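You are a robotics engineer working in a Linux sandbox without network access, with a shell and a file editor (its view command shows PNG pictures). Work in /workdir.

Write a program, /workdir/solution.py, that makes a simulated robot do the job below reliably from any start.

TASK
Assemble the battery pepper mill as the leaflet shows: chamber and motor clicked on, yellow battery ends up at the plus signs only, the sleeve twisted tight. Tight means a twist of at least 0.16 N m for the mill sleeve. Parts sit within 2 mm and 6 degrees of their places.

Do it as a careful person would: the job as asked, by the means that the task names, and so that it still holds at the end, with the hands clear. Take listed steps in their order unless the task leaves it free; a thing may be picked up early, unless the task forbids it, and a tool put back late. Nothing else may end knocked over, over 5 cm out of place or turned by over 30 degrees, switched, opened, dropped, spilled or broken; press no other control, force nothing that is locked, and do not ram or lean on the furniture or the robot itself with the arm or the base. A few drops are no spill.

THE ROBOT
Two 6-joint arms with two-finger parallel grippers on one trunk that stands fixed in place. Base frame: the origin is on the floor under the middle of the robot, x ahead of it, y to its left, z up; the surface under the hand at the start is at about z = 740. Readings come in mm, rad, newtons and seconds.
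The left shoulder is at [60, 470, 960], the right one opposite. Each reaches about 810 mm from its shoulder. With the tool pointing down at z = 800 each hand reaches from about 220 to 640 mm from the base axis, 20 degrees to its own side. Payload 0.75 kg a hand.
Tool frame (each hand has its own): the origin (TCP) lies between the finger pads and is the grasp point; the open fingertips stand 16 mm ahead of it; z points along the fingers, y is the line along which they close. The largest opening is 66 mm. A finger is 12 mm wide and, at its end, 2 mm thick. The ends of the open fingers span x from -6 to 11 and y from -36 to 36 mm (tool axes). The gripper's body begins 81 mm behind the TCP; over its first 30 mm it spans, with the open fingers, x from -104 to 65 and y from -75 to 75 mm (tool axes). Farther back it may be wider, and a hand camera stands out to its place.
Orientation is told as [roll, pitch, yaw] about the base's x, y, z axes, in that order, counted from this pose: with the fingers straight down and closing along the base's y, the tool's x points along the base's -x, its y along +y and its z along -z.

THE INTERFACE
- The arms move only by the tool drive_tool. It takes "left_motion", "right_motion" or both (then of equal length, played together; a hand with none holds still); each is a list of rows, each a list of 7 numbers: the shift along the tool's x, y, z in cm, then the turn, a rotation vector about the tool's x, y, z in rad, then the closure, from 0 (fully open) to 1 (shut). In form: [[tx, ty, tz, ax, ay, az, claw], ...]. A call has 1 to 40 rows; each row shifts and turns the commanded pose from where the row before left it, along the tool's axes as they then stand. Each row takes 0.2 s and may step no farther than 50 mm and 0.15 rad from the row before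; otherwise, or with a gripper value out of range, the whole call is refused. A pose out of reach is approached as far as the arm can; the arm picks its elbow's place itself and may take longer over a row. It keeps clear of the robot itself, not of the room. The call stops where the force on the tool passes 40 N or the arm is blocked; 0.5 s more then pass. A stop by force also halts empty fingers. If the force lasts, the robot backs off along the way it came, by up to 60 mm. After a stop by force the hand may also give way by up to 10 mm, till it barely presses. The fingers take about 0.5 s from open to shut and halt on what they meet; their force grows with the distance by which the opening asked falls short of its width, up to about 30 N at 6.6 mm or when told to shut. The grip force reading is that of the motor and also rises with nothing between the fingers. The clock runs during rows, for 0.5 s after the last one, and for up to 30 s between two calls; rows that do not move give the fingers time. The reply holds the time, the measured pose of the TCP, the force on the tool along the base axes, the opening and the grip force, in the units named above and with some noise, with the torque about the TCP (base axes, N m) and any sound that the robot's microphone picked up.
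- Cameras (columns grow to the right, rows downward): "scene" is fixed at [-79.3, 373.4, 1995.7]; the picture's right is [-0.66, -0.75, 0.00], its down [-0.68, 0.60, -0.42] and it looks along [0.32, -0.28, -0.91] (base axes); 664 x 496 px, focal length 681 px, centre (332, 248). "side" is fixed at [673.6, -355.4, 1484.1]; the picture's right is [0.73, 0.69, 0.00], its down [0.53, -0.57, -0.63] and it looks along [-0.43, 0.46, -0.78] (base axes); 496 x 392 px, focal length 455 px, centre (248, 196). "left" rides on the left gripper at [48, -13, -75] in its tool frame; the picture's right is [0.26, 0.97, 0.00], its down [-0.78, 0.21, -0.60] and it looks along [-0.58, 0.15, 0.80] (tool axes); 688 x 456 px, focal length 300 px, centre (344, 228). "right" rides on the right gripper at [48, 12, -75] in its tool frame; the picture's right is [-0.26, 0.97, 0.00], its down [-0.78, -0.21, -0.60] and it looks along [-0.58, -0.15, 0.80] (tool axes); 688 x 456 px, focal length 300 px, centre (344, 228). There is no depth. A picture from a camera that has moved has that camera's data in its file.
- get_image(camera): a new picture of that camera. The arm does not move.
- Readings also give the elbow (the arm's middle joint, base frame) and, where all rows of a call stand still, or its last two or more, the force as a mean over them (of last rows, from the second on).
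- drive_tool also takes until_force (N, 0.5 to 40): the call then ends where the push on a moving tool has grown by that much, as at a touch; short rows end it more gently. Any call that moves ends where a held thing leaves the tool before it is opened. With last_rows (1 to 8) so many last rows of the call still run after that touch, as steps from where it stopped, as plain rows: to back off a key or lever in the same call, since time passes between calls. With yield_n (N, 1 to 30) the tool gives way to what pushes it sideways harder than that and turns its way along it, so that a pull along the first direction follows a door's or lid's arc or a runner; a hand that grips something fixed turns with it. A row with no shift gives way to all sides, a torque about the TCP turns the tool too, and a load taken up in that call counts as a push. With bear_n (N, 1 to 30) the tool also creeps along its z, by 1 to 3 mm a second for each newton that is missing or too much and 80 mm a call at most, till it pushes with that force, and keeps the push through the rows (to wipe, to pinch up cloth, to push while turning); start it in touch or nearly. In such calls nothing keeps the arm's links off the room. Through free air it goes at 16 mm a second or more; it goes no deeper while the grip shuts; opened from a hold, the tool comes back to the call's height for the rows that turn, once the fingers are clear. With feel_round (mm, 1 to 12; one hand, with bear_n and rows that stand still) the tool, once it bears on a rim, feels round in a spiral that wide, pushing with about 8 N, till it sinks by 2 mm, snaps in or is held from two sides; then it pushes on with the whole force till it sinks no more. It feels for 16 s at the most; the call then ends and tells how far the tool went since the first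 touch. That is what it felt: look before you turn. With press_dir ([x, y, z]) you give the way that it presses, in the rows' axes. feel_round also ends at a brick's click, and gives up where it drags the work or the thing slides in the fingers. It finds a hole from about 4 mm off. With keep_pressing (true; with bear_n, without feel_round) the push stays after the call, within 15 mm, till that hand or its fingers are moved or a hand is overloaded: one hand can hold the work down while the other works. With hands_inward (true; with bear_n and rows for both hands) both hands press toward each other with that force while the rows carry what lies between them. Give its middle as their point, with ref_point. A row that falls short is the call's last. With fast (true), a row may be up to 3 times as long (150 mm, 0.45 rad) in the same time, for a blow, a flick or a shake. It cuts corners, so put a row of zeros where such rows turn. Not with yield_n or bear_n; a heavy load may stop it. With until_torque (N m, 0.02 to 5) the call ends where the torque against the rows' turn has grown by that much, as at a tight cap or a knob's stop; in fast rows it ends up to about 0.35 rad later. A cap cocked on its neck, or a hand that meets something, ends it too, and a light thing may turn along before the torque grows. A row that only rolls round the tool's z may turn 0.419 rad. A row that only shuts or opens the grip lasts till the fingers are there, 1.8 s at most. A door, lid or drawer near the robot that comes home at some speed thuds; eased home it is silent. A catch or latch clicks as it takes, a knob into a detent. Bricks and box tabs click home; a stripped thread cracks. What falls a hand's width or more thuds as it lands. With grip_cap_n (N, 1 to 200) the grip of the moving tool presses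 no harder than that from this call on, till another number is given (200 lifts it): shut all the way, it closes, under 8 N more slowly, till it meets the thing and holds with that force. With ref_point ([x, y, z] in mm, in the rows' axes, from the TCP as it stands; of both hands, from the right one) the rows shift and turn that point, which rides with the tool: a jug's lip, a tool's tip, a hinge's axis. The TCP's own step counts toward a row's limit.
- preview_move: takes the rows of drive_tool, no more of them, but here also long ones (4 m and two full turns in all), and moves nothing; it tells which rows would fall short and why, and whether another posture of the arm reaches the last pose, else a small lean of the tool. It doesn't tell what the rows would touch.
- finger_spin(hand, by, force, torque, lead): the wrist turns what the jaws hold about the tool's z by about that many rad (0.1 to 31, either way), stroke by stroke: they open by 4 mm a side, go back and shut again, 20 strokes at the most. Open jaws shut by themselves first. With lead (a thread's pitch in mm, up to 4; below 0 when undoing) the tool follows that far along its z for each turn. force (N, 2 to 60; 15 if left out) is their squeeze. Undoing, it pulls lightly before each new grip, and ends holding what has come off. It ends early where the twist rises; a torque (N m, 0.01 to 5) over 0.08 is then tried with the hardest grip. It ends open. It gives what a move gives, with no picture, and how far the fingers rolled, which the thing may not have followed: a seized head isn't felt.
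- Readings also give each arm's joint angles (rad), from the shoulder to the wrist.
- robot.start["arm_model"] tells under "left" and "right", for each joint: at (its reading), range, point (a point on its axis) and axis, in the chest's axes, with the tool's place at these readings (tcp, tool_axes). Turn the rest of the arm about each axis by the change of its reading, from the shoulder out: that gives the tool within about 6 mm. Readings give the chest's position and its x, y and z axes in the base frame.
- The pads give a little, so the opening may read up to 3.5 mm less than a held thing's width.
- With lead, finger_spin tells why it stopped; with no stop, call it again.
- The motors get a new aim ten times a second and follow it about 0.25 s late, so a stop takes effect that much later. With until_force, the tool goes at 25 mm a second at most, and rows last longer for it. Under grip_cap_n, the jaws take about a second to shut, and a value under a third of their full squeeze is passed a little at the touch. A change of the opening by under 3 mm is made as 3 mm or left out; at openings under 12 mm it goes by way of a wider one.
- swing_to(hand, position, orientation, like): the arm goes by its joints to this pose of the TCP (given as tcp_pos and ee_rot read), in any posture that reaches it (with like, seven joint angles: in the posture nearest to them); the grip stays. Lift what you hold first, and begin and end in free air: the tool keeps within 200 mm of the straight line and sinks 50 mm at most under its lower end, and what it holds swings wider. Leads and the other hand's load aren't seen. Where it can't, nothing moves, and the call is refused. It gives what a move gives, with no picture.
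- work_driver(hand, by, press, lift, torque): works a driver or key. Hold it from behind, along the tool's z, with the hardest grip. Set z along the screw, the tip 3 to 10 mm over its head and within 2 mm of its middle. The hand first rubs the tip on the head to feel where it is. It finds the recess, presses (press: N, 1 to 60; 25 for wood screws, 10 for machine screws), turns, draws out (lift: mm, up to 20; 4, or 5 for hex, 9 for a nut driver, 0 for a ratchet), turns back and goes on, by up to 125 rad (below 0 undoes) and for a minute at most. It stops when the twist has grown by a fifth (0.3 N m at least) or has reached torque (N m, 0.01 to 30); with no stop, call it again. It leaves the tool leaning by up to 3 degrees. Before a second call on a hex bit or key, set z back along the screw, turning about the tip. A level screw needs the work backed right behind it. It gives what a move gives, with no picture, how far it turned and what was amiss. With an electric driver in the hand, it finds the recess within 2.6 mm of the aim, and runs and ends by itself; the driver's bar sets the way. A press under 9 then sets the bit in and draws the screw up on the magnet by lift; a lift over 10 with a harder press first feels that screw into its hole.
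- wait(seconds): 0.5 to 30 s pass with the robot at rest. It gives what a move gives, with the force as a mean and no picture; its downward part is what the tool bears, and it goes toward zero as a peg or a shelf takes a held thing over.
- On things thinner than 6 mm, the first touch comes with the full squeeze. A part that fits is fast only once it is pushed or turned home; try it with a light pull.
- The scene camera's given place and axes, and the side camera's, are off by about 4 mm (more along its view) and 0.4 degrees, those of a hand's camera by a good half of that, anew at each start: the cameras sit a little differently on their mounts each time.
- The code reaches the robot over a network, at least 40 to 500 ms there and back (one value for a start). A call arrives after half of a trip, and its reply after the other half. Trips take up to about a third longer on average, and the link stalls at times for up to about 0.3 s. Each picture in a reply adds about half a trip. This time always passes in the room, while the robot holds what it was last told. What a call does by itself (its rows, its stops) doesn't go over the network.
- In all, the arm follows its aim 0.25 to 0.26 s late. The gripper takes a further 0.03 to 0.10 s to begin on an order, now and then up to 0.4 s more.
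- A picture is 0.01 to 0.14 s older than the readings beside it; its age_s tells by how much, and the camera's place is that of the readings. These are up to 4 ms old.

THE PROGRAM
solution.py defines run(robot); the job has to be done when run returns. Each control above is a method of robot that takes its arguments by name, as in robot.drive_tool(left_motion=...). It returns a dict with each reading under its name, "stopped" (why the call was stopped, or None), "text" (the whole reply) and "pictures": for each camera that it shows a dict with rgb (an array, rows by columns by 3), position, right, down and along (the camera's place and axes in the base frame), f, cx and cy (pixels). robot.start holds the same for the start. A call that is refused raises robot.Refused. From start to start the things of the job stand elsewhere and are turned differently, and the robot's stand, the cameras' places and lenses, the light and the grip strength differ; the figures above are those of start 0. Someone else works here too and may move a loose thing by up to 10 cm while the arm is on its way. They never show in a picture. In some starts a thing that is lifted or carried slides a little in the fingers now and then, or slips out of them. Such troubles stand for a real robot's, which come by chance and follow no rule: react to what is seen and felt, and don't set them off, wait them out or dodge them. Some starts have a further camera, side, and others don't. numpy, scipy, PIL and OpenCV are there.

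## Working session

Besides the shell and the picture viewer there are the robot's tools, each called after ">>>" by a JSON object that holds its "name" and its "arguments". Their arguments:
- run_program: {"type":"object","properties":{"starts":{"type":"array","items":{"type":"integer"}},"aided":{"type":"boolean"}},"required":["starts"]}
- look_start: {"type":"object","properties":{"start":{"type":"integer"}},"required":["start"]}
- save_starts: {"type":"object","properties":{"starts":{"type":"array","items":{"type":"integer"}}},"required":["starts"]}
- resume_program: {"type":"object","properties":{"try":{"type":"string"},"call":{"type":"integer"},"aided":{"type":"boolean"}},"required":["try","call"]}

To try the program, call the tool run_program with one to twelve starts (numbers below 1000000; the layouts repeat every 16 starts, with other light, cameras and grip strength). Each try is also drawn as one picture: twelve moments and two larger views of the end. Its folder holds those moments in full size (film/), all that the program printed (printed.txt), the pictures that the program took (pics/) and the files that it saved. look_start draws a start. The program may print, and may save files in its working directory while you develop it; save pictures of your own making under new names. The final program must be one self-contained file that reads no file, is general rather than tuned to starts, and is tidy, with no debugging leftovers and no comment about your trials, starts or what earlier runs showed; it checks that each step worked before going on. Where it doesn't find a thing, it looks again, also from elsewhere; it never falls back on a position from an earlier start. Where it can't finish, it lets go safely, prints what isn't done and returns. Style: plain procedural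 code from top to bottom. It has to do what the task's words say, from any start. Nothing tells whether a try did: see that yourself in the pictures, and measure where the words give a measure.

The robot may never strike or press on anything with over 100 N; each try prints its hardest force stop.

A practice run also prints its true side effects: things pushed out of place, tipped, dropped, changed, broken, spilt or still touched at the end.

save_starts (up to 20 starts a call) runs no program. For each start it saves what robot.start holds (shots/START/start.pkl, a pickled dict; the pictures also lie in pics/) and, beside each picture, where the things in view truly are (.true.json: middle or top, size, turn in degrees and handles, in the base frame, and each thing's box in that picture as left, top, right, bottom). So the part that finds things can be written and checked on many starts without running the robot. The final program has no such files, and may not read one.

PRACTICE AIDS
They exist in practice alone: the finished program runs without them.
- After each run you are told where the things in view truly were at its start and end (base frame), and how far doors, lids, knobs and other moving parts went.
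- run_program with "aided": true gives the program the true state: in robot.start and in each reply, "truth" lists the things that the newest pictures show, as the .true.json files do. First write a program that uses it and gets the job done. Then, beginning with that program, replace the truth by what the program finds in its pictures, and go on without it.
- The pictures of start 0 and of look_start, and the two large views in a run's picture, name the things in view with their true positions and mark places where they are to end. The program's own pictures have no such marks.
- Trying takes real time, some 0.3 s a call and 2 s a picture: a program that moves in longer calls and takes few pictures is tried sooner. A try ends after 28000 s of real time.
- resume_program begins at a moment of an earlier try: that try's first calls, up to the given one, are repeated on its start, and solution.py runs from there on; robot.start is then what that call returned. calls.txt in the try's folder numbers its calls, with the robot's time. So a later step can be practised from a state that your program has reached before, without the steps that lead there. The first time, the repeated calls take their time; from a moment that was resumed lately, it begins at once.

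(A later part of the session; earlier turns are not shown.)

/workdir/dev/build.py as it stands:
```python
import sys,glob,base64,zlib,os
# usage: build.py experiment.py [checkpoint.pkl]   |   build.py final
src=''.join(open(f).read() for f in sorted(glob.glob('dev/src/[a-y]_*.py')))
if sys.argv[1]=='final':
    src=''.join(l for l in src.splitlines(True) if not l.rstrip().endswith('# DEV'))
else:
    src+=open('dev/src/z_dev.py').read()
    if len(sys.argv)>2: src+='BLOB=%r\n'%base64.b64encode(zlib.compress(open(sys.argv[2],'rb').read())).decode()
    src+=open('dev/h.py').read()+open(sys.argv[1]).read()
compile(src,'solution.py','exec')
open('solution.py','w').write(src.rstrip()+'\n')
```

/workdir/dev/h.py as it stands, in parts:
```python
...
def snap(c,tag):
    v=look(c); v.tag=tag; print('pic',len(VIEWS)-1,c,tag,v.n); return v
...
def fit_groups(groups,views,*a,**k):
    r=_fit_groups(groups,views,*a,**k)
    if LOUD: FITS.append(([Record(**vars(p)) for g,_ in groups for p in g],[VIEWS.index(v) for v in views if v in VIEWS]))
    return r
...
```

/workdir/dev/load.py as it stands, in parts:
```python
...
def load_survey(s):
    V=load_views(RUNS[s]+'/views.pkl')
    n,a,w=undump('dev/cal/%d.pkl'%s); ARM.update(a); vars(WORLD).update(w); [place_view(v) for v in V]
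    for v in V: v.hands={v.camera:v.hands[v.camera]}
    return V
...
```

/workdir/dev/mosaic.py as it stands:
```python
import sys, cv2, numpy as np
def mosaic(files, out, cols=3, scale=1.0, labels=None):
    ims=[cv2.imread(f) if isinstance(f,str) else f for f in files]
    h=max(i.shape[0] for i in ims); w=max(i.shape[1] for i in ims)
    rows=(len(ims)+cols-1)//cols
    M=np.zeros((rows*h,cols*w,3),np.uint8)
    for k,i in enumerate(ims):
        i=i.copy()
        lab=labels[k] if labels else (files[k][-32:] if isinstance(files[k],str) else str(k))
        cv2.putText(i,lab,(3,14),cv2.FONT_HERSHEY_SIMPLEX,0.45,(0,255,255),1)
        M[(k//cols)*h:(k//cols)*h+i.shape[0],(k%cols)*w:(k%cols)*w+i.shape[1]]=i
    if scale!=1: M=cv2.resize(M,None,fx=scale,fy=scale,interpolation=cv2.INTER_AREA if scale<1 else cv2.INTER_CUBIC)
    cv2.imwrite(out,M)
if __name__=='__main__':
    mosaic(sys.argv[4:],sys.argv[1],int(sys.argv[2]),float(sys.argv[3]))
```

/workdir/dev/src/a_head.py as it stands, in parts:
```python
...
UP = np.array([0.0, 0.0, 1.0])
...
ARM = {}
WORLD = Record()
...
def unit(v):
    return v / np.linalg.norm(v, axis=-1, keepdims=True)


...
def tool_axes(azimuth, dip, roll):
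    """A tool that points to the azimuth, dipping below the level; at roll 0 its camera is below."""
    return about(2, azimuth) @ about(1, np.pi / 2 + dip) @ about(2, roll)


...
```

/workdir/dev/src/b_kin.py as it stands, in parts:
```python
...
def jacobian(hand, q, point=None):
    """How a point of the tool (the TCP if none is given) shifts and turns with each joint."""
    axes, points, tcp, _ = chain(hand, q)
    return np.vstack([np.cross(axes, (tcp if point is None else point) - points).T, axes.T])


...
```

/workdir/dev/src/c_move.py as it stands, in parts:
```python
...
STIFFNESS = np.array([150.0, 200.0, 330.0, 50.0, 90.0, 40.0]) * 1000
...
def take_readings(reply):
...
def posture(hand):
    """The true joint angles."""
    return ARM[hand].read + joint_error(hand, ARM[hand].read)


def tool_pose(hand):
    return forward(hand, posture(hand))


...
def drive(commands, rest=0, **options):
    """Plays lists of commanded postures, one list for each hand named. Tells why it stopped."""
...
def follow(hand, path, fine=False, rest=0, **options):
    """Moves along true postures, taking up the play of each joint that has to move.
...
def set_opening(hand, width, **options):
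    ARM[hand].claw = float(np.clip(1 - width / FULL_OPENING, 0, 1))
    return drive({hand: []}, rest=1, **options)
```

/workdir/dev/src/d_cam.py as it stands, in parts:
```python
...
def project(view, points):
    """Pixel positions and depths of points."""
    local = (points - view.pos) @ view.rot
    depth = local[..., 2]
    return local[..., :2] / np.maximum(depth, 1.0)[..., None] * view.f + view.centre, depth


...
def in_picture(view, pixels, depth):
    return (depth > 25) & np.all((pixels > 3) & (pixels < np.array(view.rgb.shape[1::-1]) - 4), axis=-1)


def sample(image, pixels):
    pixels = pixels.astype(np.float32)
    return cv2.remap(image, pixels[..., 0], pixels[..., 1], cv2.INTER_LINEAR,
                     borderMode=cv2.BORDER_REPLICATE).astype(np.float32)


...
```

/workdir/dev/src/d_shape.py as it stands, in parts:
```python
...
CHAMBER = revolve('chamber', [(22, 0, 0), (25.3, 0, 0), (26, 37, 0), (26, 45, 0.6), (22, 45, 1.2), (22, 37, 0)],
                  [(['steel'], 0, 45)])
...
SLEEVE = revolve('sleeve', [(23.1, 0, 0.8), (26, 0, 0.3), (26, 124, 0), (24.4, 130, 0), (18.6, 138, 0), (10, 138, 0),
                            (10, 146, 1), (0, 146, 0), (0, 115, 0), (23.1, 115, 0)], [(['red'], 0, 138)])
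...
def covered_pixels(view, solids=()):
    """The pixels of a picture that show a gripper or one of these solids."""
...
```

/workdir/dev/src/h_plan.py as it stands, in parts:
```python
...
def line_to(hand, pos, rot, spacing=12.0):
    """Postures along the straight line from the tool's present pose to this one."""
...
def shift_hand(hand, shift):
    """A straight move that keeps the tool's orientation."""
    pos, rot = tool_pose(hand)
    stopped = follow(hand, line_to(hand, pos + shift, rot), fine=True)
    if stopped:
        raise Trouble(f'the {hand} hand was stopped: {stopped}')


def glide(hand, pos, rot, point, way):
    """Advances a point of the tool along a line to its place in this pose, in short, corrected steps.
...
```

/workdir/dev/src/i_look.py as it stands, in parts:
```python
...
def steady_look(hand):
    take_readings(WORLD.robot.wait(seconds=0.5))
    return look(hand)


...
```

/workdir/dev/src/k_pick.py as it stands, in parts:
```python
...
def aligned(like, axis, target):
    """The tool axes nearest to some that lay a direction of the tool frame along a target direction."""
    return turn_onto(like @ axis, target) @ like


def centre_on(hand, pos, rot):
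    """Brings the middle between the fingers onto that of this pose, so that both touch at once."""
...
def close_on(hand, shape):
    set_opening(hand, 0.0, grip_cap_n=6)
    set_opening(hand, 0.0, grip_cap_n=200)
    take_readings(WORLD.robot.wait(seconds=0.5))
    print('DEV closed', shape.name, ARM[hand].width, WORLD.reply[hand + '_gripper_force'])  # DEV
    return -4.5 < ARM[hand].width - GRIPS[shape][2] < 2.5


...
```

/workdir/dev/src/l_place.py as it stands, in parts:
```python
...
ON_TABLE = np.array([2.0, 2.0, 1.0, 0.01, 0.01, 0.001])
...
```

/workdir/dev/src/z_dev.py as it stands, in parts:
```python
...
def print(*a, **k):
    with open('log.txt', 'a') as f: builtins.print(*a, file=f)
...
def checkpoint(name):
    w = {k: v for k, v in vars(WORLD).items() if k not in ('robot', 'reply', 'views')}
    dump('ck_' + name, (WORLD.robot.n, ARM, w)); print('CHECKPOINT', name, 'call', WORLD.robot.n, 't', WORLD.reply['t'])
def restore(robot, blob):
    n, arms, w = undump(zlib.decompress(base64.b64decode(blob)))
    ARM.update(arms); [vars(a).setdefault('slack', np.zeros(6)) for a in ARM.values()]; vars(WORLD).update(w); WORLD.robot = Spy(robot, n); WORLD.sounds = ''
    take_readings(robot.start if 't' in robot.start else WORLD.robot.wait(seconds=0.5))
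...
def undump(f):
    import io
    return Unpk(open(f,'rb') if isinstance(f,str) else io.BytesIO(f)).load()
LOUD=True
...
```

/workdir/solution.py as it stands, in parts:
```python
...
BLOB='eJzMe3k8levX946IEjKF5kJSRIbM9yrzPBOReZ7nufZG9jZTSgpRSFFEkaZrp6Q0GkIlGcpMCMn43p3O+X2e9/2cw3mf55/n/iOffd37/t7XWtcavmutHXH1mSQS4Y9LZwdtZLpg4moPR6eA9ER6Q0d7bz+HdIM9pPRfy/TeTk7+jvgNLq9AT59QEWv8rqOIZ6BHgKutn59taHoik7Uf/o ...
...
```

```bash
cd /workdir; cut -c1-200 runs/022_start0/log.txt | grep -v "^pic"
```

```text
free 0.021239996306149287 [372.78 133.43 926.1 ]
free -0.03383409122811096 -0.009299199278683279
free -0.028547427615394423 -0.012791075403690844
free -0.023492144122617322 -0.005703173192740163
DEV closed sleeve 50.7 28.7
0.093 lag 0.014 tw -0.099 [373.3 134.3 925.3] [-2.   3.8  2.1] R -0.01 50.7 
0.190 lag 0.016 tw -0.089 [373.3 134.3 925.2] [-1.9  4.1  1.5] R -0.04 50.4 
0.289 lag 0.018 tw -0.049 [373.3 134.3 925.1] [-1.3  3.2  1.9] R -0.06 50.4 
0.393 lag 0.013 tw -0.091 [373.3 134.3 925. ] [-1.7  3.1  1.3] R -0.01 50.4 
0.490 lag 0.017 tw -0.057 [373.2 134.4 924.9] [-2.8  3.9  0. ] R -0.07 50.4 
0.594 lag 0.012 tw -0.051 [373.2 134.4 924.6] [-1.2  3.3  1.8] R -0.01 50.4 
0.694 lag 0.012 tw -0.059 [373.2 134.5 924.5] [-2.7  3.9 -0.2] R -0.02 50.4 
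0.795 lag 0.012 tw -0.087 [373.2 134.5 924.4] [-3.2  4.9  0. ] R -0.01 50.4 
0.894 lag 0.013 tw -0.088 [373.2 134.5 924.3] [-3.   3.5  0.6] R -0.04 50.4 
0.994 lag 0.012 tw -0.098 [373.2 134.6 924.2] [-2.9  5.2 -0.5] R -0.03 50.4 
1.094 lag 0.013 tw -0.070 [373.1 134.6 924.1] [-1.9  2.6  0.9] R -0.02 50.4 
1.194 lag 0.013 tw -0.100 [373.  134.8 924. ] [-2.2  4.2  0.1] R -0.04 50.4 
1.298 lag 0.008 tw -0.041 [372.8 134.9 923.9] [-2.4  4.8  0.2] R -0.08 50.4 
1.401 lag 0.006 tw -0.062 [372.7 135.2 923.9] [-3.4  4.4  0.3] R -0.02 50.4 
1.498 lag 0.008 tw -0.078 [372.8 135.1 923.6] [ 4.3 -4.8  5.4] R 0.01 50.1 
1.598 lag 0.009 tw -0.068 [372.8 135.  923.5] [-1.  -0.2  1.1] R -0.03 50.1 
1.696 lag 0.010 tw -0.029 [372.7 135.3 923.5] [-6.9  8.  -0.5] R -0.1 50.1 
1.797 lag 0.010 tw -0.037 [372.8 135.3 923.6] [1.3 0.5 2.4] R -0.02 50.1 
1.897 lag 0.009 tw -0.069 [372.8 135.3 923.5] [0.3 0.7 2.6] R 0.02 50.1 
2.002 lag 0.005 tw -0.056 [372.9 135.3 923.4] [-0.3  0.9  1.8] R -0.01 50.1 
2.094 lag 0.013 tw -0.075 [372.9 135.3 923.3] [1.5 0.6 1.3] R 0.0 50.1 
2.199 lag 0.007 tw -0.046 [373.  135.3 923.2] [-1.4  1.5  2.3] R 0.02 50.1 
2.294 lag 0.012 tw -0.036 [373.2 135.2 923.1] [ 4.5 -3.6  4.6] R -0.02 50.1 
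2.395 lag 0.011 tw -0.047 [373.2 135.3 923.1] [-2.9  5.2  0.1] R -0.08 50.1 
2.501 lag 0.006 tw -0.120 [373.1 135.4 923.1] [-1.3  1.7 -0.8] R -0.02 50.1 
2.517 lag 0.009 tw -0.027 [373.  135.4 923.1] [-7.5  8.2  0.1] R -0.02 50.1 
2.620 lag 0.006 tw -0.074 [372.9 135.2 922.9] [ 1.2 -0.3  1.9] R 0.0 50.1 
2.710 lag 0.016 tw -0.102 [373.  135.2 922.8] [0.7 0.7 1.5] R -0.01 50.1 
2.815 lag 0.011 tw -0.093 [373.1 135.1 922.7] [0.1 0.8 1.5] R -0.1 50.1 
2.913 lag 0.014 tw -0.132 [373.2 135.1 922.7] [ 2.8 -2.2  2.9] R -0.07 50.1 
2.932 lag 0.014 tw -0.105 [373.2 135.1 922.7] [-3.7  4.1  0.7] R -0.09 50.1 
3.035 lag 0.012 tw -0.145 [373.2 135.1 922.7] [-3.7  4.4  0.1] R -0.12 50.1 
3.053 lag 0.013 tw -0.114 [373.2 135.1 922.7] [-3.5  4.2  0.3] R -0.06 50.1 
3.154 lag 0.013 tw -0.105 [373.2 135.  922.6] [-3.8  4.5  0.2] R -0.14 50.1 
3.254 lag 0.013 tw -0.121 [373.2 135.  922.6] [ 3.8 -1.9  1.9] R -0.12 50.1 
3.271 lag 0.016 tw -0.074 [373.  134.9 922.6] [-2.4  4.8  0.7] R -0.14 50.1 
3.375 lag 0.011 tw -0.129 [373.1 134.9 922.5] [ 3.4 -1.6  2.1] R -0.14 50.1 
3.392 lag 0.015 tw -0.073 [373.  134.8 922.5] [-3.4  4.2 -0.5] R -0.18 50.1 
3.494 lag 0.012 tw -0.060 [373.  134.8 922.5] [ 2.7 -2.3  2. ] R -0.15 50.1 
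3.588 lag 0.018 tw -0.143 [372.8 134.7 922.4] [ 2.1 -2.3  2.6] R -0.14 50.1 
3.618 lag 0.008 tw -0.111 [372.8 134.7 922.4] [-4.1  4.7  0.9] R -0.11 50.1 
3.709 lag 0.017 tw -0.116 [372.8 134.7 922.4] [ 3.8 -1.6  2.1] R -0.14 50.1 
3.818 lag 0.009 tw -0.118 [372.7 134.6 922.3] [ 1.8 -2.3  2.3] R -0.13 50.1 
3.914 lag 0.012 tw -0.192 [372.5 134.6 922.3] [ 2.3 -1.   2.4] R -0.1 50.1 
3.929 lag 0.017 tw -0.125 [372.4 134.5 922.3] [0.  1.5 2.1] R -0.13 50.1 
3.949 lag 0.017 tw -0.163 [372.4 134.4 922.3] [-0.4  0.4  2. ] R -0.14 50.1 
3.983 lag 0.003 tw -0.121 [372.4 134.6 922.3] [ 1.5 -0.2  2.7] R -0.06 50.1 
3.997 lag 0.009 tw -0.129 [372.4 134.5 922.2] [ 3.3 -4.2  4.1] R -0.11 50.1 
4.008 lag 0.018 tw -0.114 [372.3 134.5 922.2] [-0.1  1.6  2.1] R -0.14 50.1 
4.112 lag 0.015 tw -0.161 [372.3 134.5 922.2] [-1.9  4.   0.6] R -0.14 50.1 
4.135 lag 0.011 tw -0.093 [372.3 134.6 922.2] [ 2.  -0.6  2.1] R -0.12 50.1 
4.232 lag 0.014 tw -0.152 [372.4 134.7 922.2] [-2.4  2.6 -0.3] R -0.09 50.4 
4.254 lag 0.012 tw -0.149 [372.  134.8 922.1] [ 5.2 -3.3  3.5] R -0.12 50.4 
4.273 lag 0.014 tw -0.095 [372.  134.8 922. ] [ 4.9 -4.2  5.4] R -0.08 50.4 
4.369 lag 0.017 tw -0.122 [372.  134.8 922. ] [-0.8  1.8  0.9] R -0.13 50.4 
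4.399 lag 0.007 tw -0.115 [372.1 135.  922. ] [-0.6 -1.4  2.3] R -0.09 50.4 
4.495 lag 0.011 tw -0.145 [372.2 135.1 922. ] [-0.9  2.2 -0.2] R -0.07 50.4 
4.508 lag 0.018 tw -0.117 [372.2 135.  922. ] [-0.3  1.   2.8] R -0.14 50.4 
4.613 lag 0.013 tw -0.137 [372.4 135.2 921.9] [-0.2  1.6  0.8] R -0.13 50.4 
4.637 lag 0.010 tw -0.137 [372.3 135.1 921.9] [-0.5  0.6  1.7] R -0.12 50.4 
4.648 lag 0.018 tw -0.106 [372.3 135.  921.9] [0.7 0.4 1. ] R -0.11 50.4 
4.752 lag 0.014 tw -0.143 [372.3 135.  921.9] [-0.4  2.4 -0.1] R -0.16 50.4 
4.781 lag 0.006 tw -0.075 [372.4 135.1 921.8] [1.  0.1 2.9] R -0.09 50.4 
4.867 lag 0.019 tw -0.127 [372.4 135.  921.8] [ 2.7 -2.4  3.2] R -0.14 50.4 
4.898 lag 0.008 tw -0.125 [372.2 135.2 921.9] [-4.1  4.3 -0.3] R -0.22 50.4 
4.910 lag 0.017 tw -0.143 [372.1 135.1 921.9] [-0.6  1.9 -0.1] R -0.09 50.4 
4.938 lag 0.008 tw -0.119 [372.2 135.2 921.8] [-1.5  0.6  0.3] R -0.11 50.4 
5.033 lag 0.014 tw -0.181 [372.2 135.2 921.8] [ 4.6 -4.2  2.7] R -0.16 50.4 
5.058 lag 0.008 tw -0.105 [372.1 135.2 921.8] [ 4.5 -3.7  3.6] R -0.14 50.4 
5.146 lag 0.020 tw -0.160 [372.1 135.1 921.8] [-1.1  3.   0.3] R -0.2 50.4 
5.176 lag 0.010 tw -0.117 [372.1 135.1 921.8] [ 2.3 -3.5  1.3] R -0.11 50.4 
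5.270 lag 0.016 tw -0.156 [372.  135.  921.8] [-1.7  3.5  0.3] R -0.21 50.4 
5.294 lag 0.012 tw -0.138 [371.8 134.9 921.8] [ 4.  -2.4  2.2] R -0.12 50.4 
5.311 lag 0.015 tw -0.100 [371.9 134.9 921.8] [-0.7  0.3  0. ] R -0.14 50.4 
5.415 lag 0.012 tw -0.165 [372.  134.9 921.8] [-1.8  1.7 -0.4] R -0.18 50.7 
5.430 lag 0.017 tw -0.124 [371.9 134.8 921.8] [ 0.1  1.1 -0.7] R -0.16 50.7 
5.454 lag 0.012 tw -0.133 [371.9 134.7 921.8] [-1.7  1.2 -0.3] R -0.11 50.7 
5.478 lag 0.008 tw -0.133 [371.9 134.7 921.8] [-0.8  0.7  0.1] R -0.12 50.7 
```

```bash
cd /workdir; ls dev/*.png | head -30; ls runs/022_start0/pics | head; python3 - <<'E'
import cv2,glob,numpy as np
f=sorted(glob.glob('runs/022_start0/pics/*right.png')); print(f)
a=[cv2.imread(x) for x in (f[0],f[-1])]
cv2.imwrite('dev/m1.png',np.hstack(a))
E
```

```text
dev/m1.png
dev/m2.png
876_right.json
876_right.png
887_right.json
887_right.png
898_right.json
898_right.png
910_right.json
910_right.png
921_right.json
921_right.png
['runs/022_start0/pics/876_right.png', 'runs/022_start0/pics/887_right.png', 'runs/022_start0/pics/898_right.png', 'runs/022_start0/pics/910_right.png', 'runs/022_start0/pics/921_right.png', 'runs/022_start0/pics/932_right.png', 'runs/022_start0/pics/943_right.png', 'runs/022_start0/pics/955_right.png']
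```

View /workdir/runs/022_start0/film.png

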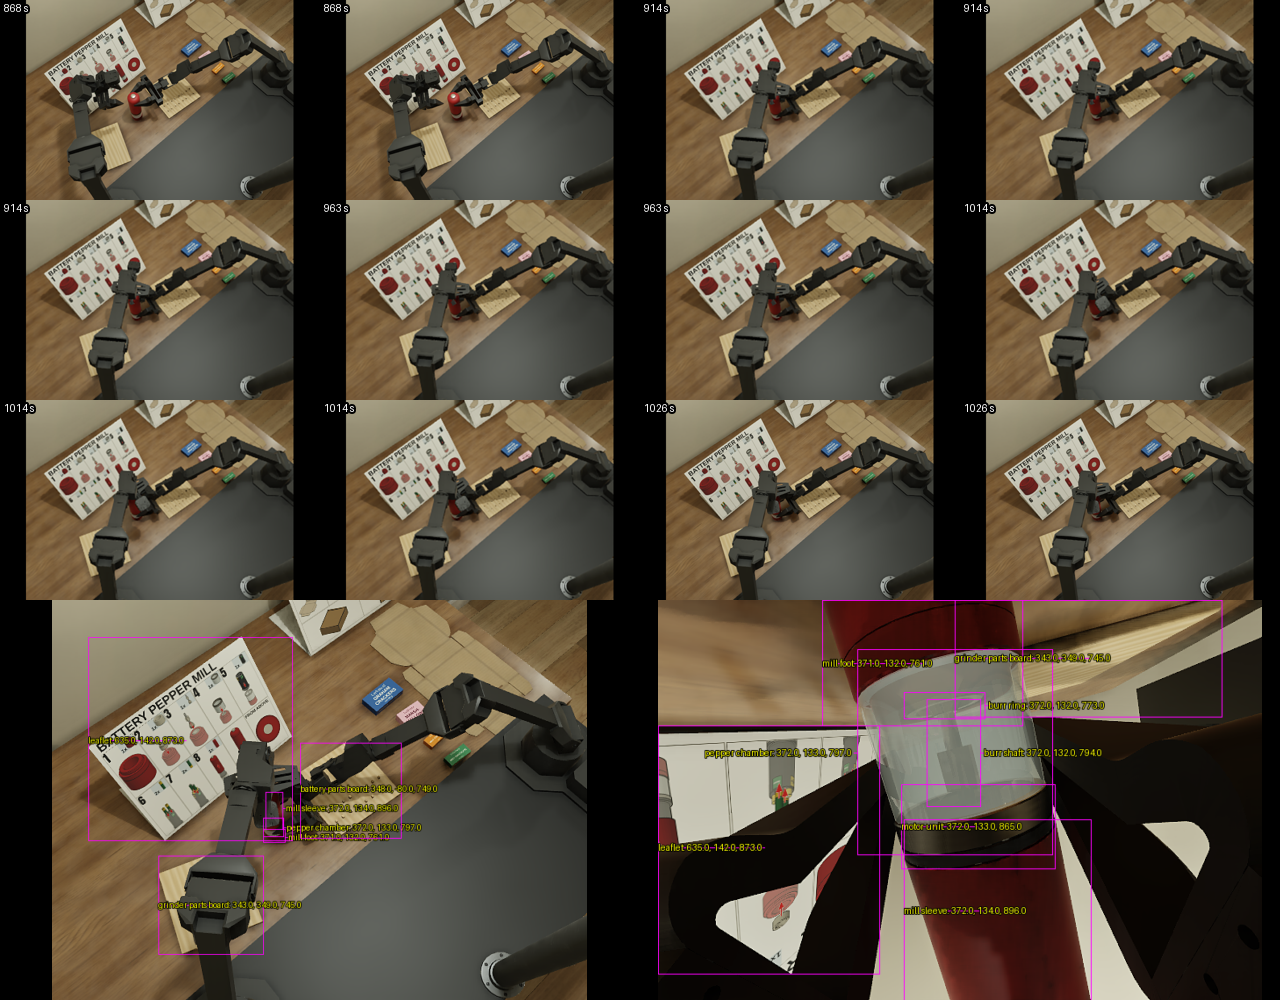

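```bash
cd /workdir; cat > /tmp/a.py <<'E'
exec(open('dev/load.py').read())
V=load_survey(0)
parts,WORLD.floor,WORLD.stands=undump('dev/cal/f0.pkl')
st=min(WORLD.stands,key=lambda s:abs(s.corners.mean(0)[1]-142)); c=st.corners
print(c.round())
a,b,top=c[0],c[3],c[1]
u=(b-a); w=top-a
if u[1]>0: a,u=b,-u
G=a+np.linspace(1,0,760)[:,None,None]*w+np.linspace(0,1,1150)[None,:,None]*u
best=np.zeros(G.shape[:2]); out=np.zeros(G.shape)
n=unit(np.cross(u,w))
for v in V:
    px,d=project(v,G); ok=in_picture(v,px,d)
    cov=covered_pixels(v); ii=np.clip(px.astype(int),0,[687,455]); ok&=cov[ii[...,1],ii[...,0]]==0
    s=ok*np.abs(unit(G-v.pos)@n)**.5/np.maximum(d,1)
    im=sample(v.rgb,px); m=s>best; out[m]=im[m]; best[m]=s[m]
cv2.imwrite('dev/m2.png',out[...,::-1].clip(0,255).astype(np.uint8))
E
python3 /tmp/a.py
```

```text
[[ 516.  350.  729.]
 [ 676.  358. 1004.]
 [ 830.  366.  729.]
 [ 538.  -74.  729.]
 [ 698.  -66. 1004.]
 [ 852.  -59.  729.]]
```

View /workdir/dev/m2.png

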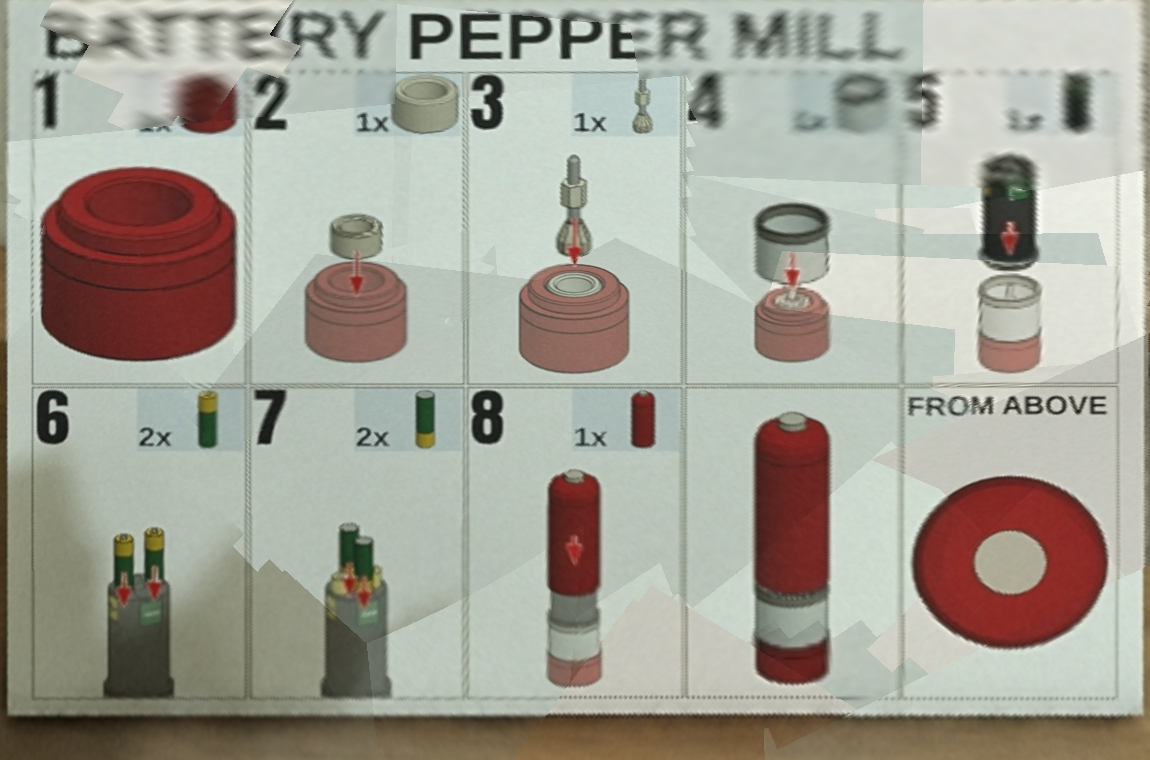

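```bash
cd /workdir
cat > dev/e8.py <<'E'
def tw(h): return ARM[h].moment@tool_pose(h)[1][:,2]
def roll(h,by,**o):
    c=ARM[h].command.copy(); c[5]-=by; return drive({h:[c]},**o)
def rep(tag,h='left'):
    take_readings(WORLD.robot.wait(seconds=1.0)); a=ARM[h]
    print(tag,'%.3f lag %.3f tw %.3f'%(a.read[5],a.read[5]-a.command[5],tw(h)),tool_pose(h)[0].round(1),a.force,'R',ARM['right'].moment[2],a.width,ARM['right'].width)
@guarded
def run(robot):
    global LOUD; LOUD=2
    restore(robot,BLOB)
    h='left'; a=ARM[h]
    roll(h,a.command[5]-2.8); roll(h,0.1); rep('free')
    close_on(h,SLEEVE)
    for k in range(5): roll(h,0.5); rep('run')
    for k in range(4): roll(h,0.15); rep('seat')
    print(roll(h,0.5,until_torque=0.15)); rep('until')
    for F in (8,16,24):
        jac=jacobian(h,posture(h)); drive({h:[a.command-8*jac[2]/STIFFNESS]},rest=2); rep('press')
        for k in range(3): roll(h,0.08); rep('F%d'%F)
    drive({h:[a.command+24*jac[2]/STIFFNESS]},rest=2); rep('eased')
    set_opening(h,66); set_opening('right',60); rep('open')
    shift_hand('right',np.array([0,0,13.5])); rep('up'); print(tool_pose('right'),WORLD.mill[0].pos)
    close_on('right',CHAMBER); snap('right','flange'); print(tool_pose('right')[0]); close_on(h,SLEEVE)
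    for k in range(12):
        roll(h,0.03); rep('flange')
        if abs(tw(h))>0.35: break
E
python3 dev/build.py dev/e8.py runs/021_start0/ck_twist.pkl
```

```text
(no output)
```

>>> {"name": "resume_program", "arguments": {"try": "021_start0", "call": 801}}

```text
start 0: the program ran to its end; ended at 1035 s after 88 calls; force stops 0; side effects: mill chamber is still touched; mill head is still touched; picture: runs/023_start0/film.png
truly, at the start (base frame, mm): mill foot middle [371.0, 133.0, 760.0], turned -82.0 degrees; burr ring middle [425.0, 332.0, 758.0], turned 138.0 degrees; burr shaft middle [440.0, 98.0, 769.0], turned -61.0 degrees; battery middle [305.0, -5.0, 757.0], turned -95.0 degrees; battery middle [301.0, -51.0, 757.0], turned -95.0 degrees; battery middle [296.0, -97.0, 757.0], turned -95.0 degrees; battery middle [292.0, -143.0, 757.0], turned -95.0 degrees; pepper chamber middle [394.0, 264.0, 772.0], turned -75.0 degrees; motor unit middle [269.0, 162.0, 764.0], turned 60.0 degrees; mill sleeve middle [430.0, -88.0, 776.0], turned -155.0 degrees; grinder parts board middle [343.0, 349.0, 745.0], turned -109.0 degrees; battery parts board middle [348.0, -78.0, 749.0], turned -95.0 degrees; leaflet middle [635.0, 142.0, 873.0], turned -87.0 degrees; milk chocolate middle [295.0, -355.0, 748.0], turned -87.0 degrees; mint chocolate middle [220.0, -355.0, 748.0], turned -93.0 degrees; marshmallow pack middle [380.0, -352.0, 752.0], turned -94.0 degrees
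truly, at the end (base frame, mm): mill foot middle [371.0, 132.0, 762.0], turned -81.0 degrees; burr ring middle [371.0, 131.0, 774.0], turned 99.0 degrees; burr shaft middle [371.0, 131.0, 795.0], turned -59.0 degrees; pepper chamber middle [371.0, 132.0, 798.0], turned -84.0 degrees; motor unit middle [372.0, 132.0, 867.0], turned 34.0 degrees; mill sleeve middle [372.0, 131.0, 898.0], turned -53.0 degrees; battery parts board middle [348.0, -80.0, 749.0], turned -95.0 degrees; grinder parts board middle [343.0, 349.0, 745.0], turned -109.0 degrees; leaflet middle [635.0, 142.0, 873.0], turned -87.0 degrees
```

```bash
cd /workdir; cut -c1-200 runs/023_start0/log.txt | grep -v "^pic"
```

```text
free 2.707 lag 0.007 tw -0.026 [371.6 133.7 926.1] [-0.1  0.8  2.2] R -0.01 65.5 47.3
DEV closed sleeve 49.6 29.2
run 2.207 lag 0.007 tw -0.059 [373.5 135.5 925.2] [-2.6  4.2  0.5] R -0.03 49.6 47.3
run 1.706 lag 0.006 tw -0.032 [373.3 135.7 924.7] [-4.8  6.6  0.5] R -0.02 49.6 47.3
   #812 drive_tool {}: heard: pop
run 1.209 lag 0.009 tw -0.014 [372.9 135.2 924.4] [-6.7  7.1  0.3] R 0.02 49.6 47.3
run 0.701 lag 0.001 tw -0.044 [374.1 135.5 925. ] [-4.4  6.6  2.7] R -0.03 49.6 47.3
run 0.202 lag 0.002 tw -0.028 [374.6 136.2 925. ] [0.6 2.5 4.4] R -0.01 49.6 47.3
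seat 0.050 lag 0.000 tw -0.061 [374.7 136.2 925. ] [-2.   4.7  0.4] R -0.03 49.6 47.3
seat -0.096 lag 0.004 tw -0.058 [374.9 136.2 924.9] [-2.   5.8  0.5] R -0.01 49.6 47.3
seat -0.242 lag 0.008 tw -0.076 [374.8 136.3 924.7] [ 4.9 -1.1  3.9] R 0.01 49.6 47.3
seat -0.396 lag 0.004 tw -0.023 [374.9 136.3 924.8] [-0.3  3.4  1.8] R 0.0 49.6 47.3
None
until -0.898 lag 0.002 tw 0.015 [375.3 135.8 924.8] [2.1 0.2 2.9] R -0.01 49.6 47.3
press -0.898 lag 0.002 tw 0.001 [374.7 135.5 924.3] [ 4.4 -2.4 11. ] R -0.04 49.6 47.3
F8 -0.975 lag 0.005 tw -0.022 [374.6 135.5 924.1] [2.4 0.9 9.9] R 0.0 49.6 47.3
F8 -1.055 lag 0.005 tw -0.054 [374.5 135.5 924. ] [ 2.5 -0.5 10.9] R -0.02 49.6 47.3
F8 -1.132 lag 0.008 tw -0.076 [374.3 135.1 923.7] [ 3.4 -1.1 11.7] R -0.05 49.6 47.3
press -1.131 lag 0.009 tw -0.039 [373.4 134.8 923.4] [ 1.6  0.9 16.4] R 0.09 49.6 47.3
F16 -1.205 lag 0.015 tw -0.125 [373.  134.7 923.1] [ 0.1  0.5 15.2] R -0.06 49.6 47.3
F16 -1.287 lag 0.013 tw -0.145 [372.9 134.7 923. ] [ 1.7 -0.9 19.7] R -0.04 49.6 47.3
F16 -1.366 lag 0.014 tw -0.118 [372.8 134.5 922.8] [ 3.2 -2.3 21.6] R -0.08 49.6 47.3
press -1.369 lag 0.011 tw -0.058 [372.6 134.5 922.5] [ 0.7 -2.  27.5] R -0.04 49.6 47.3
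F24 -1.451 lag 0.009 tw -0.108 [372.5 134.5 922.5] [-1.3  1.9 23.6] R -0.1 49.6 47.3
F24 -1.526 lag 0.014 tw -0.154 [372.3 134.5 922.4] [-0.7 -0.3 27.1] R -0.06 49.6 47.3
F24 -1.610 lag 0.010 tw -0.127 [372.3 134.4 922.4] [-5.   5.8 23.7] R -0.09 49.6 47.3
eased -1.612 lag 0.008 tw -0.036 [372.4 134.1 923.5] [-2.3  2.6  3.4] R -0.01 49.6 47.3
open -1.613 lag 0.007 tw -0.015 [371.6 133.7 923.3] [0.5 0.3 0.9] R 0.21 66.1 60.5
up -1.613 lag 0.007 tw -0.024 [371.7 133.8 923.1] [ 0.1 -0.3  0.7] R 0.19 66.1 60.5
(array([367.79, 131.29, 808.9 ]), array([[-0.09, -0.99,  0.14],
       [-0.42,  0.17,  0.89],
       [-0.9 ,  0.02, -0.43]])) [369.54 134.9  740.91]
DEV closed chamber 47.6 28.6
[367.8  130.98 809.27]
DEV closed sleeve 49.6 28.5
flange -1.641 lag 0.009 tw -0.024 [371.7 133.6 923.1] [-2.3  2.6 -0.3] R 0.11 49.6 47.6
flange -1.672 lag 0.008 tw -0.043 [371.7 133.5 923.2] [-3.   2.2  0.5] R 0.1 49.6 47.6
flange -1.700 lag 0.010 tw -0.023 [371.7 133.4 923.3] [-2.4  1.3  0. ] R 0.05 49.6 47.6
flange -1.733 lag 0.007 tw -0.048 [372.2 132.9 923.1] [ 3.9 -5.2  4.1] R 0.09 49.6 47.6
flange -1.761 lag 0.009 tw -0.031 [372.1 132.9 923.3] [-2.7  3.1  0.4] R 0.06 49.6 47.6
flange -1.792 lag 0.008 tw -0.064 [372.1 132.9 923.4] [-2.5  1.3 -0.2] R 0.07 49.6 47.6
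flange -1.825 lag 0.005 tw -0.014 [372.2 132.8 923.5] [-1.1  2.2 -0.4] R 0.02 49.6 47.6
flange -1.844 lag 0.016 tw -0.022 [371.9 132.9 923.5] [-2.8  2.3  0.5] R 0.01 49.6 47.6
flange -1.876 lag 0.014 tw -0.033 [371.9 132.9 923.6] [-2.2  3.2  0.6] R 0.0 49.6 47.6
flange -1.908 lag 0.012 tw -0.003 [371.9 132.8 923.7] [-2.6  2.3  0.7] R 0.03 49.6 47.6
flange -1.942 lag 0.008 tw 0.003 [372.1 133.1 923.7] [ 1.3 -2.2  2.6] R 0.01 49.6 47.6
flange -1.975 lag 0.005 tw -0.015 [372.  133.2 923.7] [ 1.1 -1.4  2.5] R 0.0 49.6 47.6
```

```bash
cd /workdir
cat > dev/e8.py <<'E'
def tw(h): return ARM[h].moment@tool_pose(h)[1][:,2]
def roll(h,by,**o):
    c=ARM[h].command.copy(); c[5]-=by; return drive({h:[c]},**o)
def rep(tag,h='left'):
    t=[];r=[]
    for k in range(3): take_readings(WORLD.robot.wait(seconds=0.5)); t.append(tw(h)); r.append(ARM['right'].moment[2])
    a=ARM[h]
    print(tag,'%.3f lag %.3f'%(2.7-a.read[5],a.read[5]-a.command[5]),np.array(t),tool_pose(h)[0].round(1),a.force.round(),'R %.2f'%np.mean(r))
@guarded
def run(robot):
    global LOUD; LOUD=2
    restore(robot,BLOB)
    h='left'; a=ARM[h]; sl=WORLD.mill[-1]; foot=WORLD.mill[0]
    roll(h,a.command[5]-2.8); roll(h,0.1); rep('free')
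    set_opening('right',66); p,R=tool_pose('right'); az=np.arctan2(R[1,2],R[0,2]); print(np.degrees(az))
    rot=tool_axes(az,np.radians(14),0); 
    def goal(): return foot.pos+75*foot.rot[:,2]-5*rot[:,2]
    follow('right',line_to('right',goal()-25*rot[:,2]+3*UP,rot))
    fit_groups([(WORLD.mill, ON_TABLE)], [steady_look('right')], WORLD.parts)
    glide('right',goal(),rot,np.zeros(3),rot[:,2]); centre_on('right',goal(),rot)
    close_on('right',CHAMBER); print(tool_pose('right')[0]-goal(),posture('right'))
    fit_groups([(WORLD.mill, ON_TABLE)], [steady_look('right')], WORLD.parts); print(tool_pose('right')[0]-goal())
    R=aligned(tool_pose(h)[1],UP,-sl.rot[:,2]); centre_on(h,sl.pos+109*sl.rot[:,2],R); print(tool_pose(h)[0],sl.pos)
    close_on(h,SLEEVE)
    take_readings(WORLD.robot.wait(seconds=0.5)); checkpoint('twist')
    jac=jacobian(h,posture(h)); drive({h:[a.command-12*jac[2]/STIFFNESS]},rest=2); rep('press')
    for k in range(6): roll(h,0.4); rep('run')
    for k in range(36):
        roll(h,0.05); rep('seat')
        if abs(tw(h))>0.9: break
E
python3 dev/build.py dev/e8.py runs/021_start0/ck_twist.pkl
```

```text
(no output)
```

>>> {"name": "resume_program", "arguments": {"try": "021_start0", "call": 801}}

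```text
start 0: the program ran to its end; ended at 1134 s after 204 calls; force stops 0; side effects: mill chamber is still touched; mill motor is still touched; mill head is still touched; picture: runs/024_start0/film.png
truly, at the start (base frame, mm): mill foot middle [371.0, 133.0, 760.0], turned -82.0 degrees; burr ring middle [425.0, 332.0, 758.0], turned 138.0 degrees; burr shaft middle [440.0, 98.0, 769.0], turned -61.0 degrees; battery middle [305.0, -5.0, 757.0], turned -95.0 degrees; battery middle [301.0, -51.0, 757.0], turned -95.0 degrees; battery middle [296.0, -97.0, 757.0], turned -95.0 degrees; battery middle [292.0, -143.0, 757.0], turned -95.0 degrees; pepper chamber middle [394.0, 264.0, 772.0], turned -75.0 degrees; motor unit middle [269.0, 162.0, 764.0], turned 60.0 degrees; mill sleeve middle [430.0, -88.0, 776.0], turned -155.0 degrees; grinder parts board middle [343.0, 349.0, 745.0], turned -109.0 degrees; battery parts board middle [348.0, -78.0, 749.0], turned -95.0 degrees; leaflet middle [635.0, 142.0, 873.0], turned -87.0 degrees; milk chocolate middle [295.0, -355.0, 748.0], turned -87.0 degrees; mint chocolate middle [220.0, -355.0, 748.0], turned -93.0 degrees; marshmallow pack middle [380.0, -352.0, 752.0], turned -94.0 degrees
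truly, at the end (base frame, mm): mill foot middle [377.0, 133.0, 760.0], turned -82.0 degrees; burr ring middle [377.0, 132.0, 773.0], turned 99.0 degrees; burr shaft middle [377.0, 132.0, 794.0], turned -60.0 degrees; pepper chamber middle [377.0, 133.0, 796.0], turned -84.0 degrees; motor unit middle [377.0, 133.0, 864.0], turned 76.0 degrees; mill sleeve middle [377.0, 133.0, 896.0], turned -24.0 degrees; battery parts board middle [348.0, -80.0, 749.0], turned -95.0 degrees; grinder parts board middle [343.0, 349.0, 745.0], turned -109.0 degrees; leaflet middle [635.0, 142.0, 873.0], turned -87.0 degrees
```

```bash
cd /workdir; cut -c1-200 runs/024_start0/log.txt | grep -v "^pic"
```

```text
free -0.008 lag 0.008 [-0.03 -0.04 -0.03] [371.5 133.6 925.8] [-0.  0.  2.] R 0.00
80.67871550637044
DEV fit [('foot', 0.15, 121), ('burr ring', 0.32, 41), ('burr shaft', 0.27, 97), ('chamber', 0.49, 133), ('motor', 0.23, 65), ('battery', 0.0, 0), ('battery', 0.0, 0), ('battery', 0.0, 0), ('battery',
DEV glide 26.7(4.8,0.0|-14) 22.0(11.9,0.0|13) 16.7(6.4,0.0|13) 12.4(2.6,0.0|12) 8.9(1.2,0.0|13) 7.5(0.5,0.0|14) 4.9(0.4,0.0|13) 4.2(0.5,0.0|13) 2.4(0.5,0.0|13) 0.8(1.0,0.0|13) -0.2(0.7,0.0|12)
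DEV centre c-0.6,0.3
DEV closed chamber 49.0 28.6
[ 0.06  0.78 -0.6 ] [ 0.97  0.99  1.35  2.39  0.64 -2.62]
DEV fit [('foot', 0.12, 151), ('burr ring', 0.44, 55), ('burr shaft', 0.25, 121), ('chamber', 0.45, 144), ('motor', 0.27, 63), ('battery', 0.0, 0), ('battery', 0.0, 0), ('battery', 0.0, 0), ('battery'
[-1.08  0.57 -0.42]
DEV centre c0.8,-4.7 c1.3,-2.8 c-0.3,-0.8 c-0.3,0.8
[377.67 134.82 924.08] [374.82 132.27 818.9 ]
DEV closed sleeve 49.8 28.2
CHECKPOINT twist call 833 t 954.1
press 0.001 lag 0.002 [ 0.01  0.   -0.02] [376.2 134.3 923.8] [-1.  0. 13.] R 0.03
run 0.394 lag 0.009 [-0.07 -0.06 -0.05] [376.  134.7 923.3] [-4.  4. 11.] R -0.03
run 0.796 lag 0.007 [-0.04 -0.01 -0.05] [375.8 134.9 922.8] [ 1. -2. 15.] R -0.07
run 1.192 lag 0.011 [-0.06 -0.06 -0.05] [375.8 135.1 922.2] [-2.  1. 14.] R -0.05
run 1.591 lag 0.011 [-0.1  -0.08 -0.07] [375.9 135.3 921.8] [ 2. -2. 14.] R -0.05
run 1.992 lag 0.011 [-0.11 -0.07 -0.03] [375.9 135.6 921.3] [-2.  2. 11.] R -0.03
   #858 drive_tool {}: heard: pop
run 2.395 lag 0.008 [-0.09 -0.13 -0.05] [376.2 136.1 920.8] [-3.  5. 11.] R 0.01
seat 2.441 lag 0.012 [-0.11 -0.11 -0.09] [376.2 136.1 920.7] [-1.  0. 12.] R 0.00
seat 2.490 lag 0.013 [-0.08 -0.11 -0.09] [376.2 136.1 920.7] [ 1.  0. 13.] R -0.03
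seat 2.540 lag 0.012 [-0.08 -0.06 -0.1 ] [376.3 136.1 920.6] [ 0.  0. 14.] R -0.03
seat 2.586 lag 0.017 [-0.07 -0.11 -0.08] [376.3 136.  920.6] [-1.  0. 11.] R -0.00
seat 2.644 lag 0.009 [-0.   -0.03 -0.05] [376.4 136.5 920.6] [-1. -0. 13.] R -0.03
seat 2.690 lag 0.013 [-0.11 -0.09 -0.08] [376.5 136.5 920.5] [-1.  0. 12.] R -0.02
seat 2.734 lag 0.019 [-0.12 -0.15 -0.15] [376.5 136.4 920.5] [-0.  1. 12.] R -0.05
seat 2.781 lag 0.021 [-0.21 -0.14 -0.15] [376.4 136.5 920.4] [ 4. -3. 15.] R -0.10
seat 2.833 lag 0.020 [-0.16 -0.16 -0.19] [376.3 136.5 920.4] [ 3. -4. 14.] R -0.09
seat 2.883 lag 0.020 [-0.22 -0.22 -0.23] [376.5 136.6 920.3] [-0.  0. 14.] R -0.13
seat 2.930 lag 0.023 [-0.26 -0.25 -0.23] [376.6 136.5 920.3] [-1.  1. 12.] R -0.16
seat 2.981 lag 0.022 [-0.29 -0.23 -0.22] [376.6 136.4 920.3] [-1.  1. 12.] R -0.15
seat 3.039 lag 0.013 [-0.21 -0.16 -0.13] [376.6 136.3 920.3] [-1.  1. 10.] R -0.08
seat 3.089 lag 0.014 [-0.15 -0.12 -0.13] [376.6 136.3 920.2] [-1.  2. 11.] R -0.07
seat 3.130 lag 0.023 [-0.27 -0.2  -0.21] [376.8 136.4 920.1] [-2.  1. 10.] R -0.13
seat 3.181 lag 0.021 [-0.24 -0.28 -0.25] [376.9 136.2 919.9] [ 3. -2. 12.] R -0.17
seat 3.228 lag 0.025 [-0.29 -0.25 -0.27] [376.7 136.2 919.9] [ 3. -2. 12.] R -0.21
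seat 3.278 lag 0.025 [-0.27 -0.26 -0.27] [376.5 136.1 919.8] [ 2. -2. 11.] R -0.20
seat 3.330 lag 0.023 [-0.25 -0.26 -0.23] [376.4 135.8 919.8] [-2.  2.  9.] R -0.17
seat 3.378 lag 0.024 [-0.29 -0.3  -0.21] [376.4 135.8 919.7] [ 1. -3. 13.] R -0.17
seat 3.427 lag 0.026 [-0.27 -0.27 -0.26] [376.5 135.7 919.7] [-2.  2.  9.] R -0.17
seat 3.478 lag 0.025 [-0.24 -0.27 -0.23] [376.6 135.7 919.7] [-2.  1. 10.] R -0.18
seat 3.526 lag 0.027 [-0.3  -0.31 -0.23] [376.6 135.7 919.6] [ 2. -3. 11.] R -0.21
seat 3.580 lag 0.023 [-0.22 -0.22 -0.23] [376.6 135.7 919.6] [-2.  1. 10.] R -0.17
seat 3.631 lag 0.022 [-0.25 -0.28 -0.24] [376.5 135.5 919.6] [ 2. -2. 12.] R -0.17
seat 3.679 lag 0.024 [-0.21 -0.19 -0.21] [376.5 135.4 919.6] [-3.  2. 10.] R -0.15
seat 3.730 lag 0.023 [-0.19 -0.17 -0.2 ] [376.5 135.4 919.5] [ 0. -3. 13.] R -0.12
seat 3.780 lag 0.023 [-0.16 -0.13 -0.15] [376.4 135.3 919.5] [-2.  1. 10.] R -0.16
seat 3.827 lag 0.026 [-0.2  -0.19 -0.22] [376.3 135.3 919.5] [ 2. -3. 12.] R -0.20
seat 3.875 lag 0.028 [-0.24 -0.23 -0.23] [375.9 135.2 919.7] [ 1. -2. 12.] R -0.20
seat 3.930 lag 0.023 [-0.28 -0.26 -0.23] [375.8 135.1 919.7] [ 2. -4. 13.] R -0.19
seat 3.980 lag 0.023 [-0.27 -0.28 -0.23] [375.7 135.  919.7] [ 1. -3. 11.] R -0.17
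seat 4.032 lag 0.021 [-0.26 -0.22 -0.2 ] [375.8 134.9 919.7] [-2.  1. 10.] R -0.17
seat 4.079 lag 0.024 [-0.23 -0.22 -0.22] [375.9 134.8 919.6] [-2.  1. 11.] R -0.14
seat 4.131 lag 0.022 [-0.18 -0.23 -0.24] [375.9 134.7 919.6] [-2.  0. 10.] R -0.16
seat 4.180 lag 0.023 [-0.23 -0.17 -0.21] [375.9 134.8 919.6] [ 2. -2. 12.] R -0.18
```

```bash
cd /workdir; grep "^DEV fit" runs/024_start0/log.txt | sed 's/.*)\] //' ; sed -n '800,835p' runs/024_start0/calls.txt | cut -c1-220 | head -24
```

```text
[[4.0, -0.2, -0.3, -0.0, -0.6, -0.0]] []
[[1.2, -0.2, -0.2, -0.5, 0.1, -0.0]] []
800 917.7 s drive_tool
801 918.8 s wait
802 923.6 s drive_tool
803 924.4 s drive_tool
804 925.5 s wait
805 926.6 s wait
806 927.6 s wait
807 928.6 s drive_tool
808 929.9 s drive_tool
809 931.0 s wait
810 931.1 s get_image
811 932.1 s drive_tool
812 932.9 s drive_tool
813 933.7 s drive_tool
814 934.5 s drive_tool
815 935.3 s drive_tool
816 936.1 s drive_tool
817 936.9 s drive_tool
818 937.7 s drive_tool
819 938.5 s drive_tool
820 939.4 s drive_tool
821 941.9 s drive_tool
822 943.2 s drive_tool
823 944.3 s wait
```

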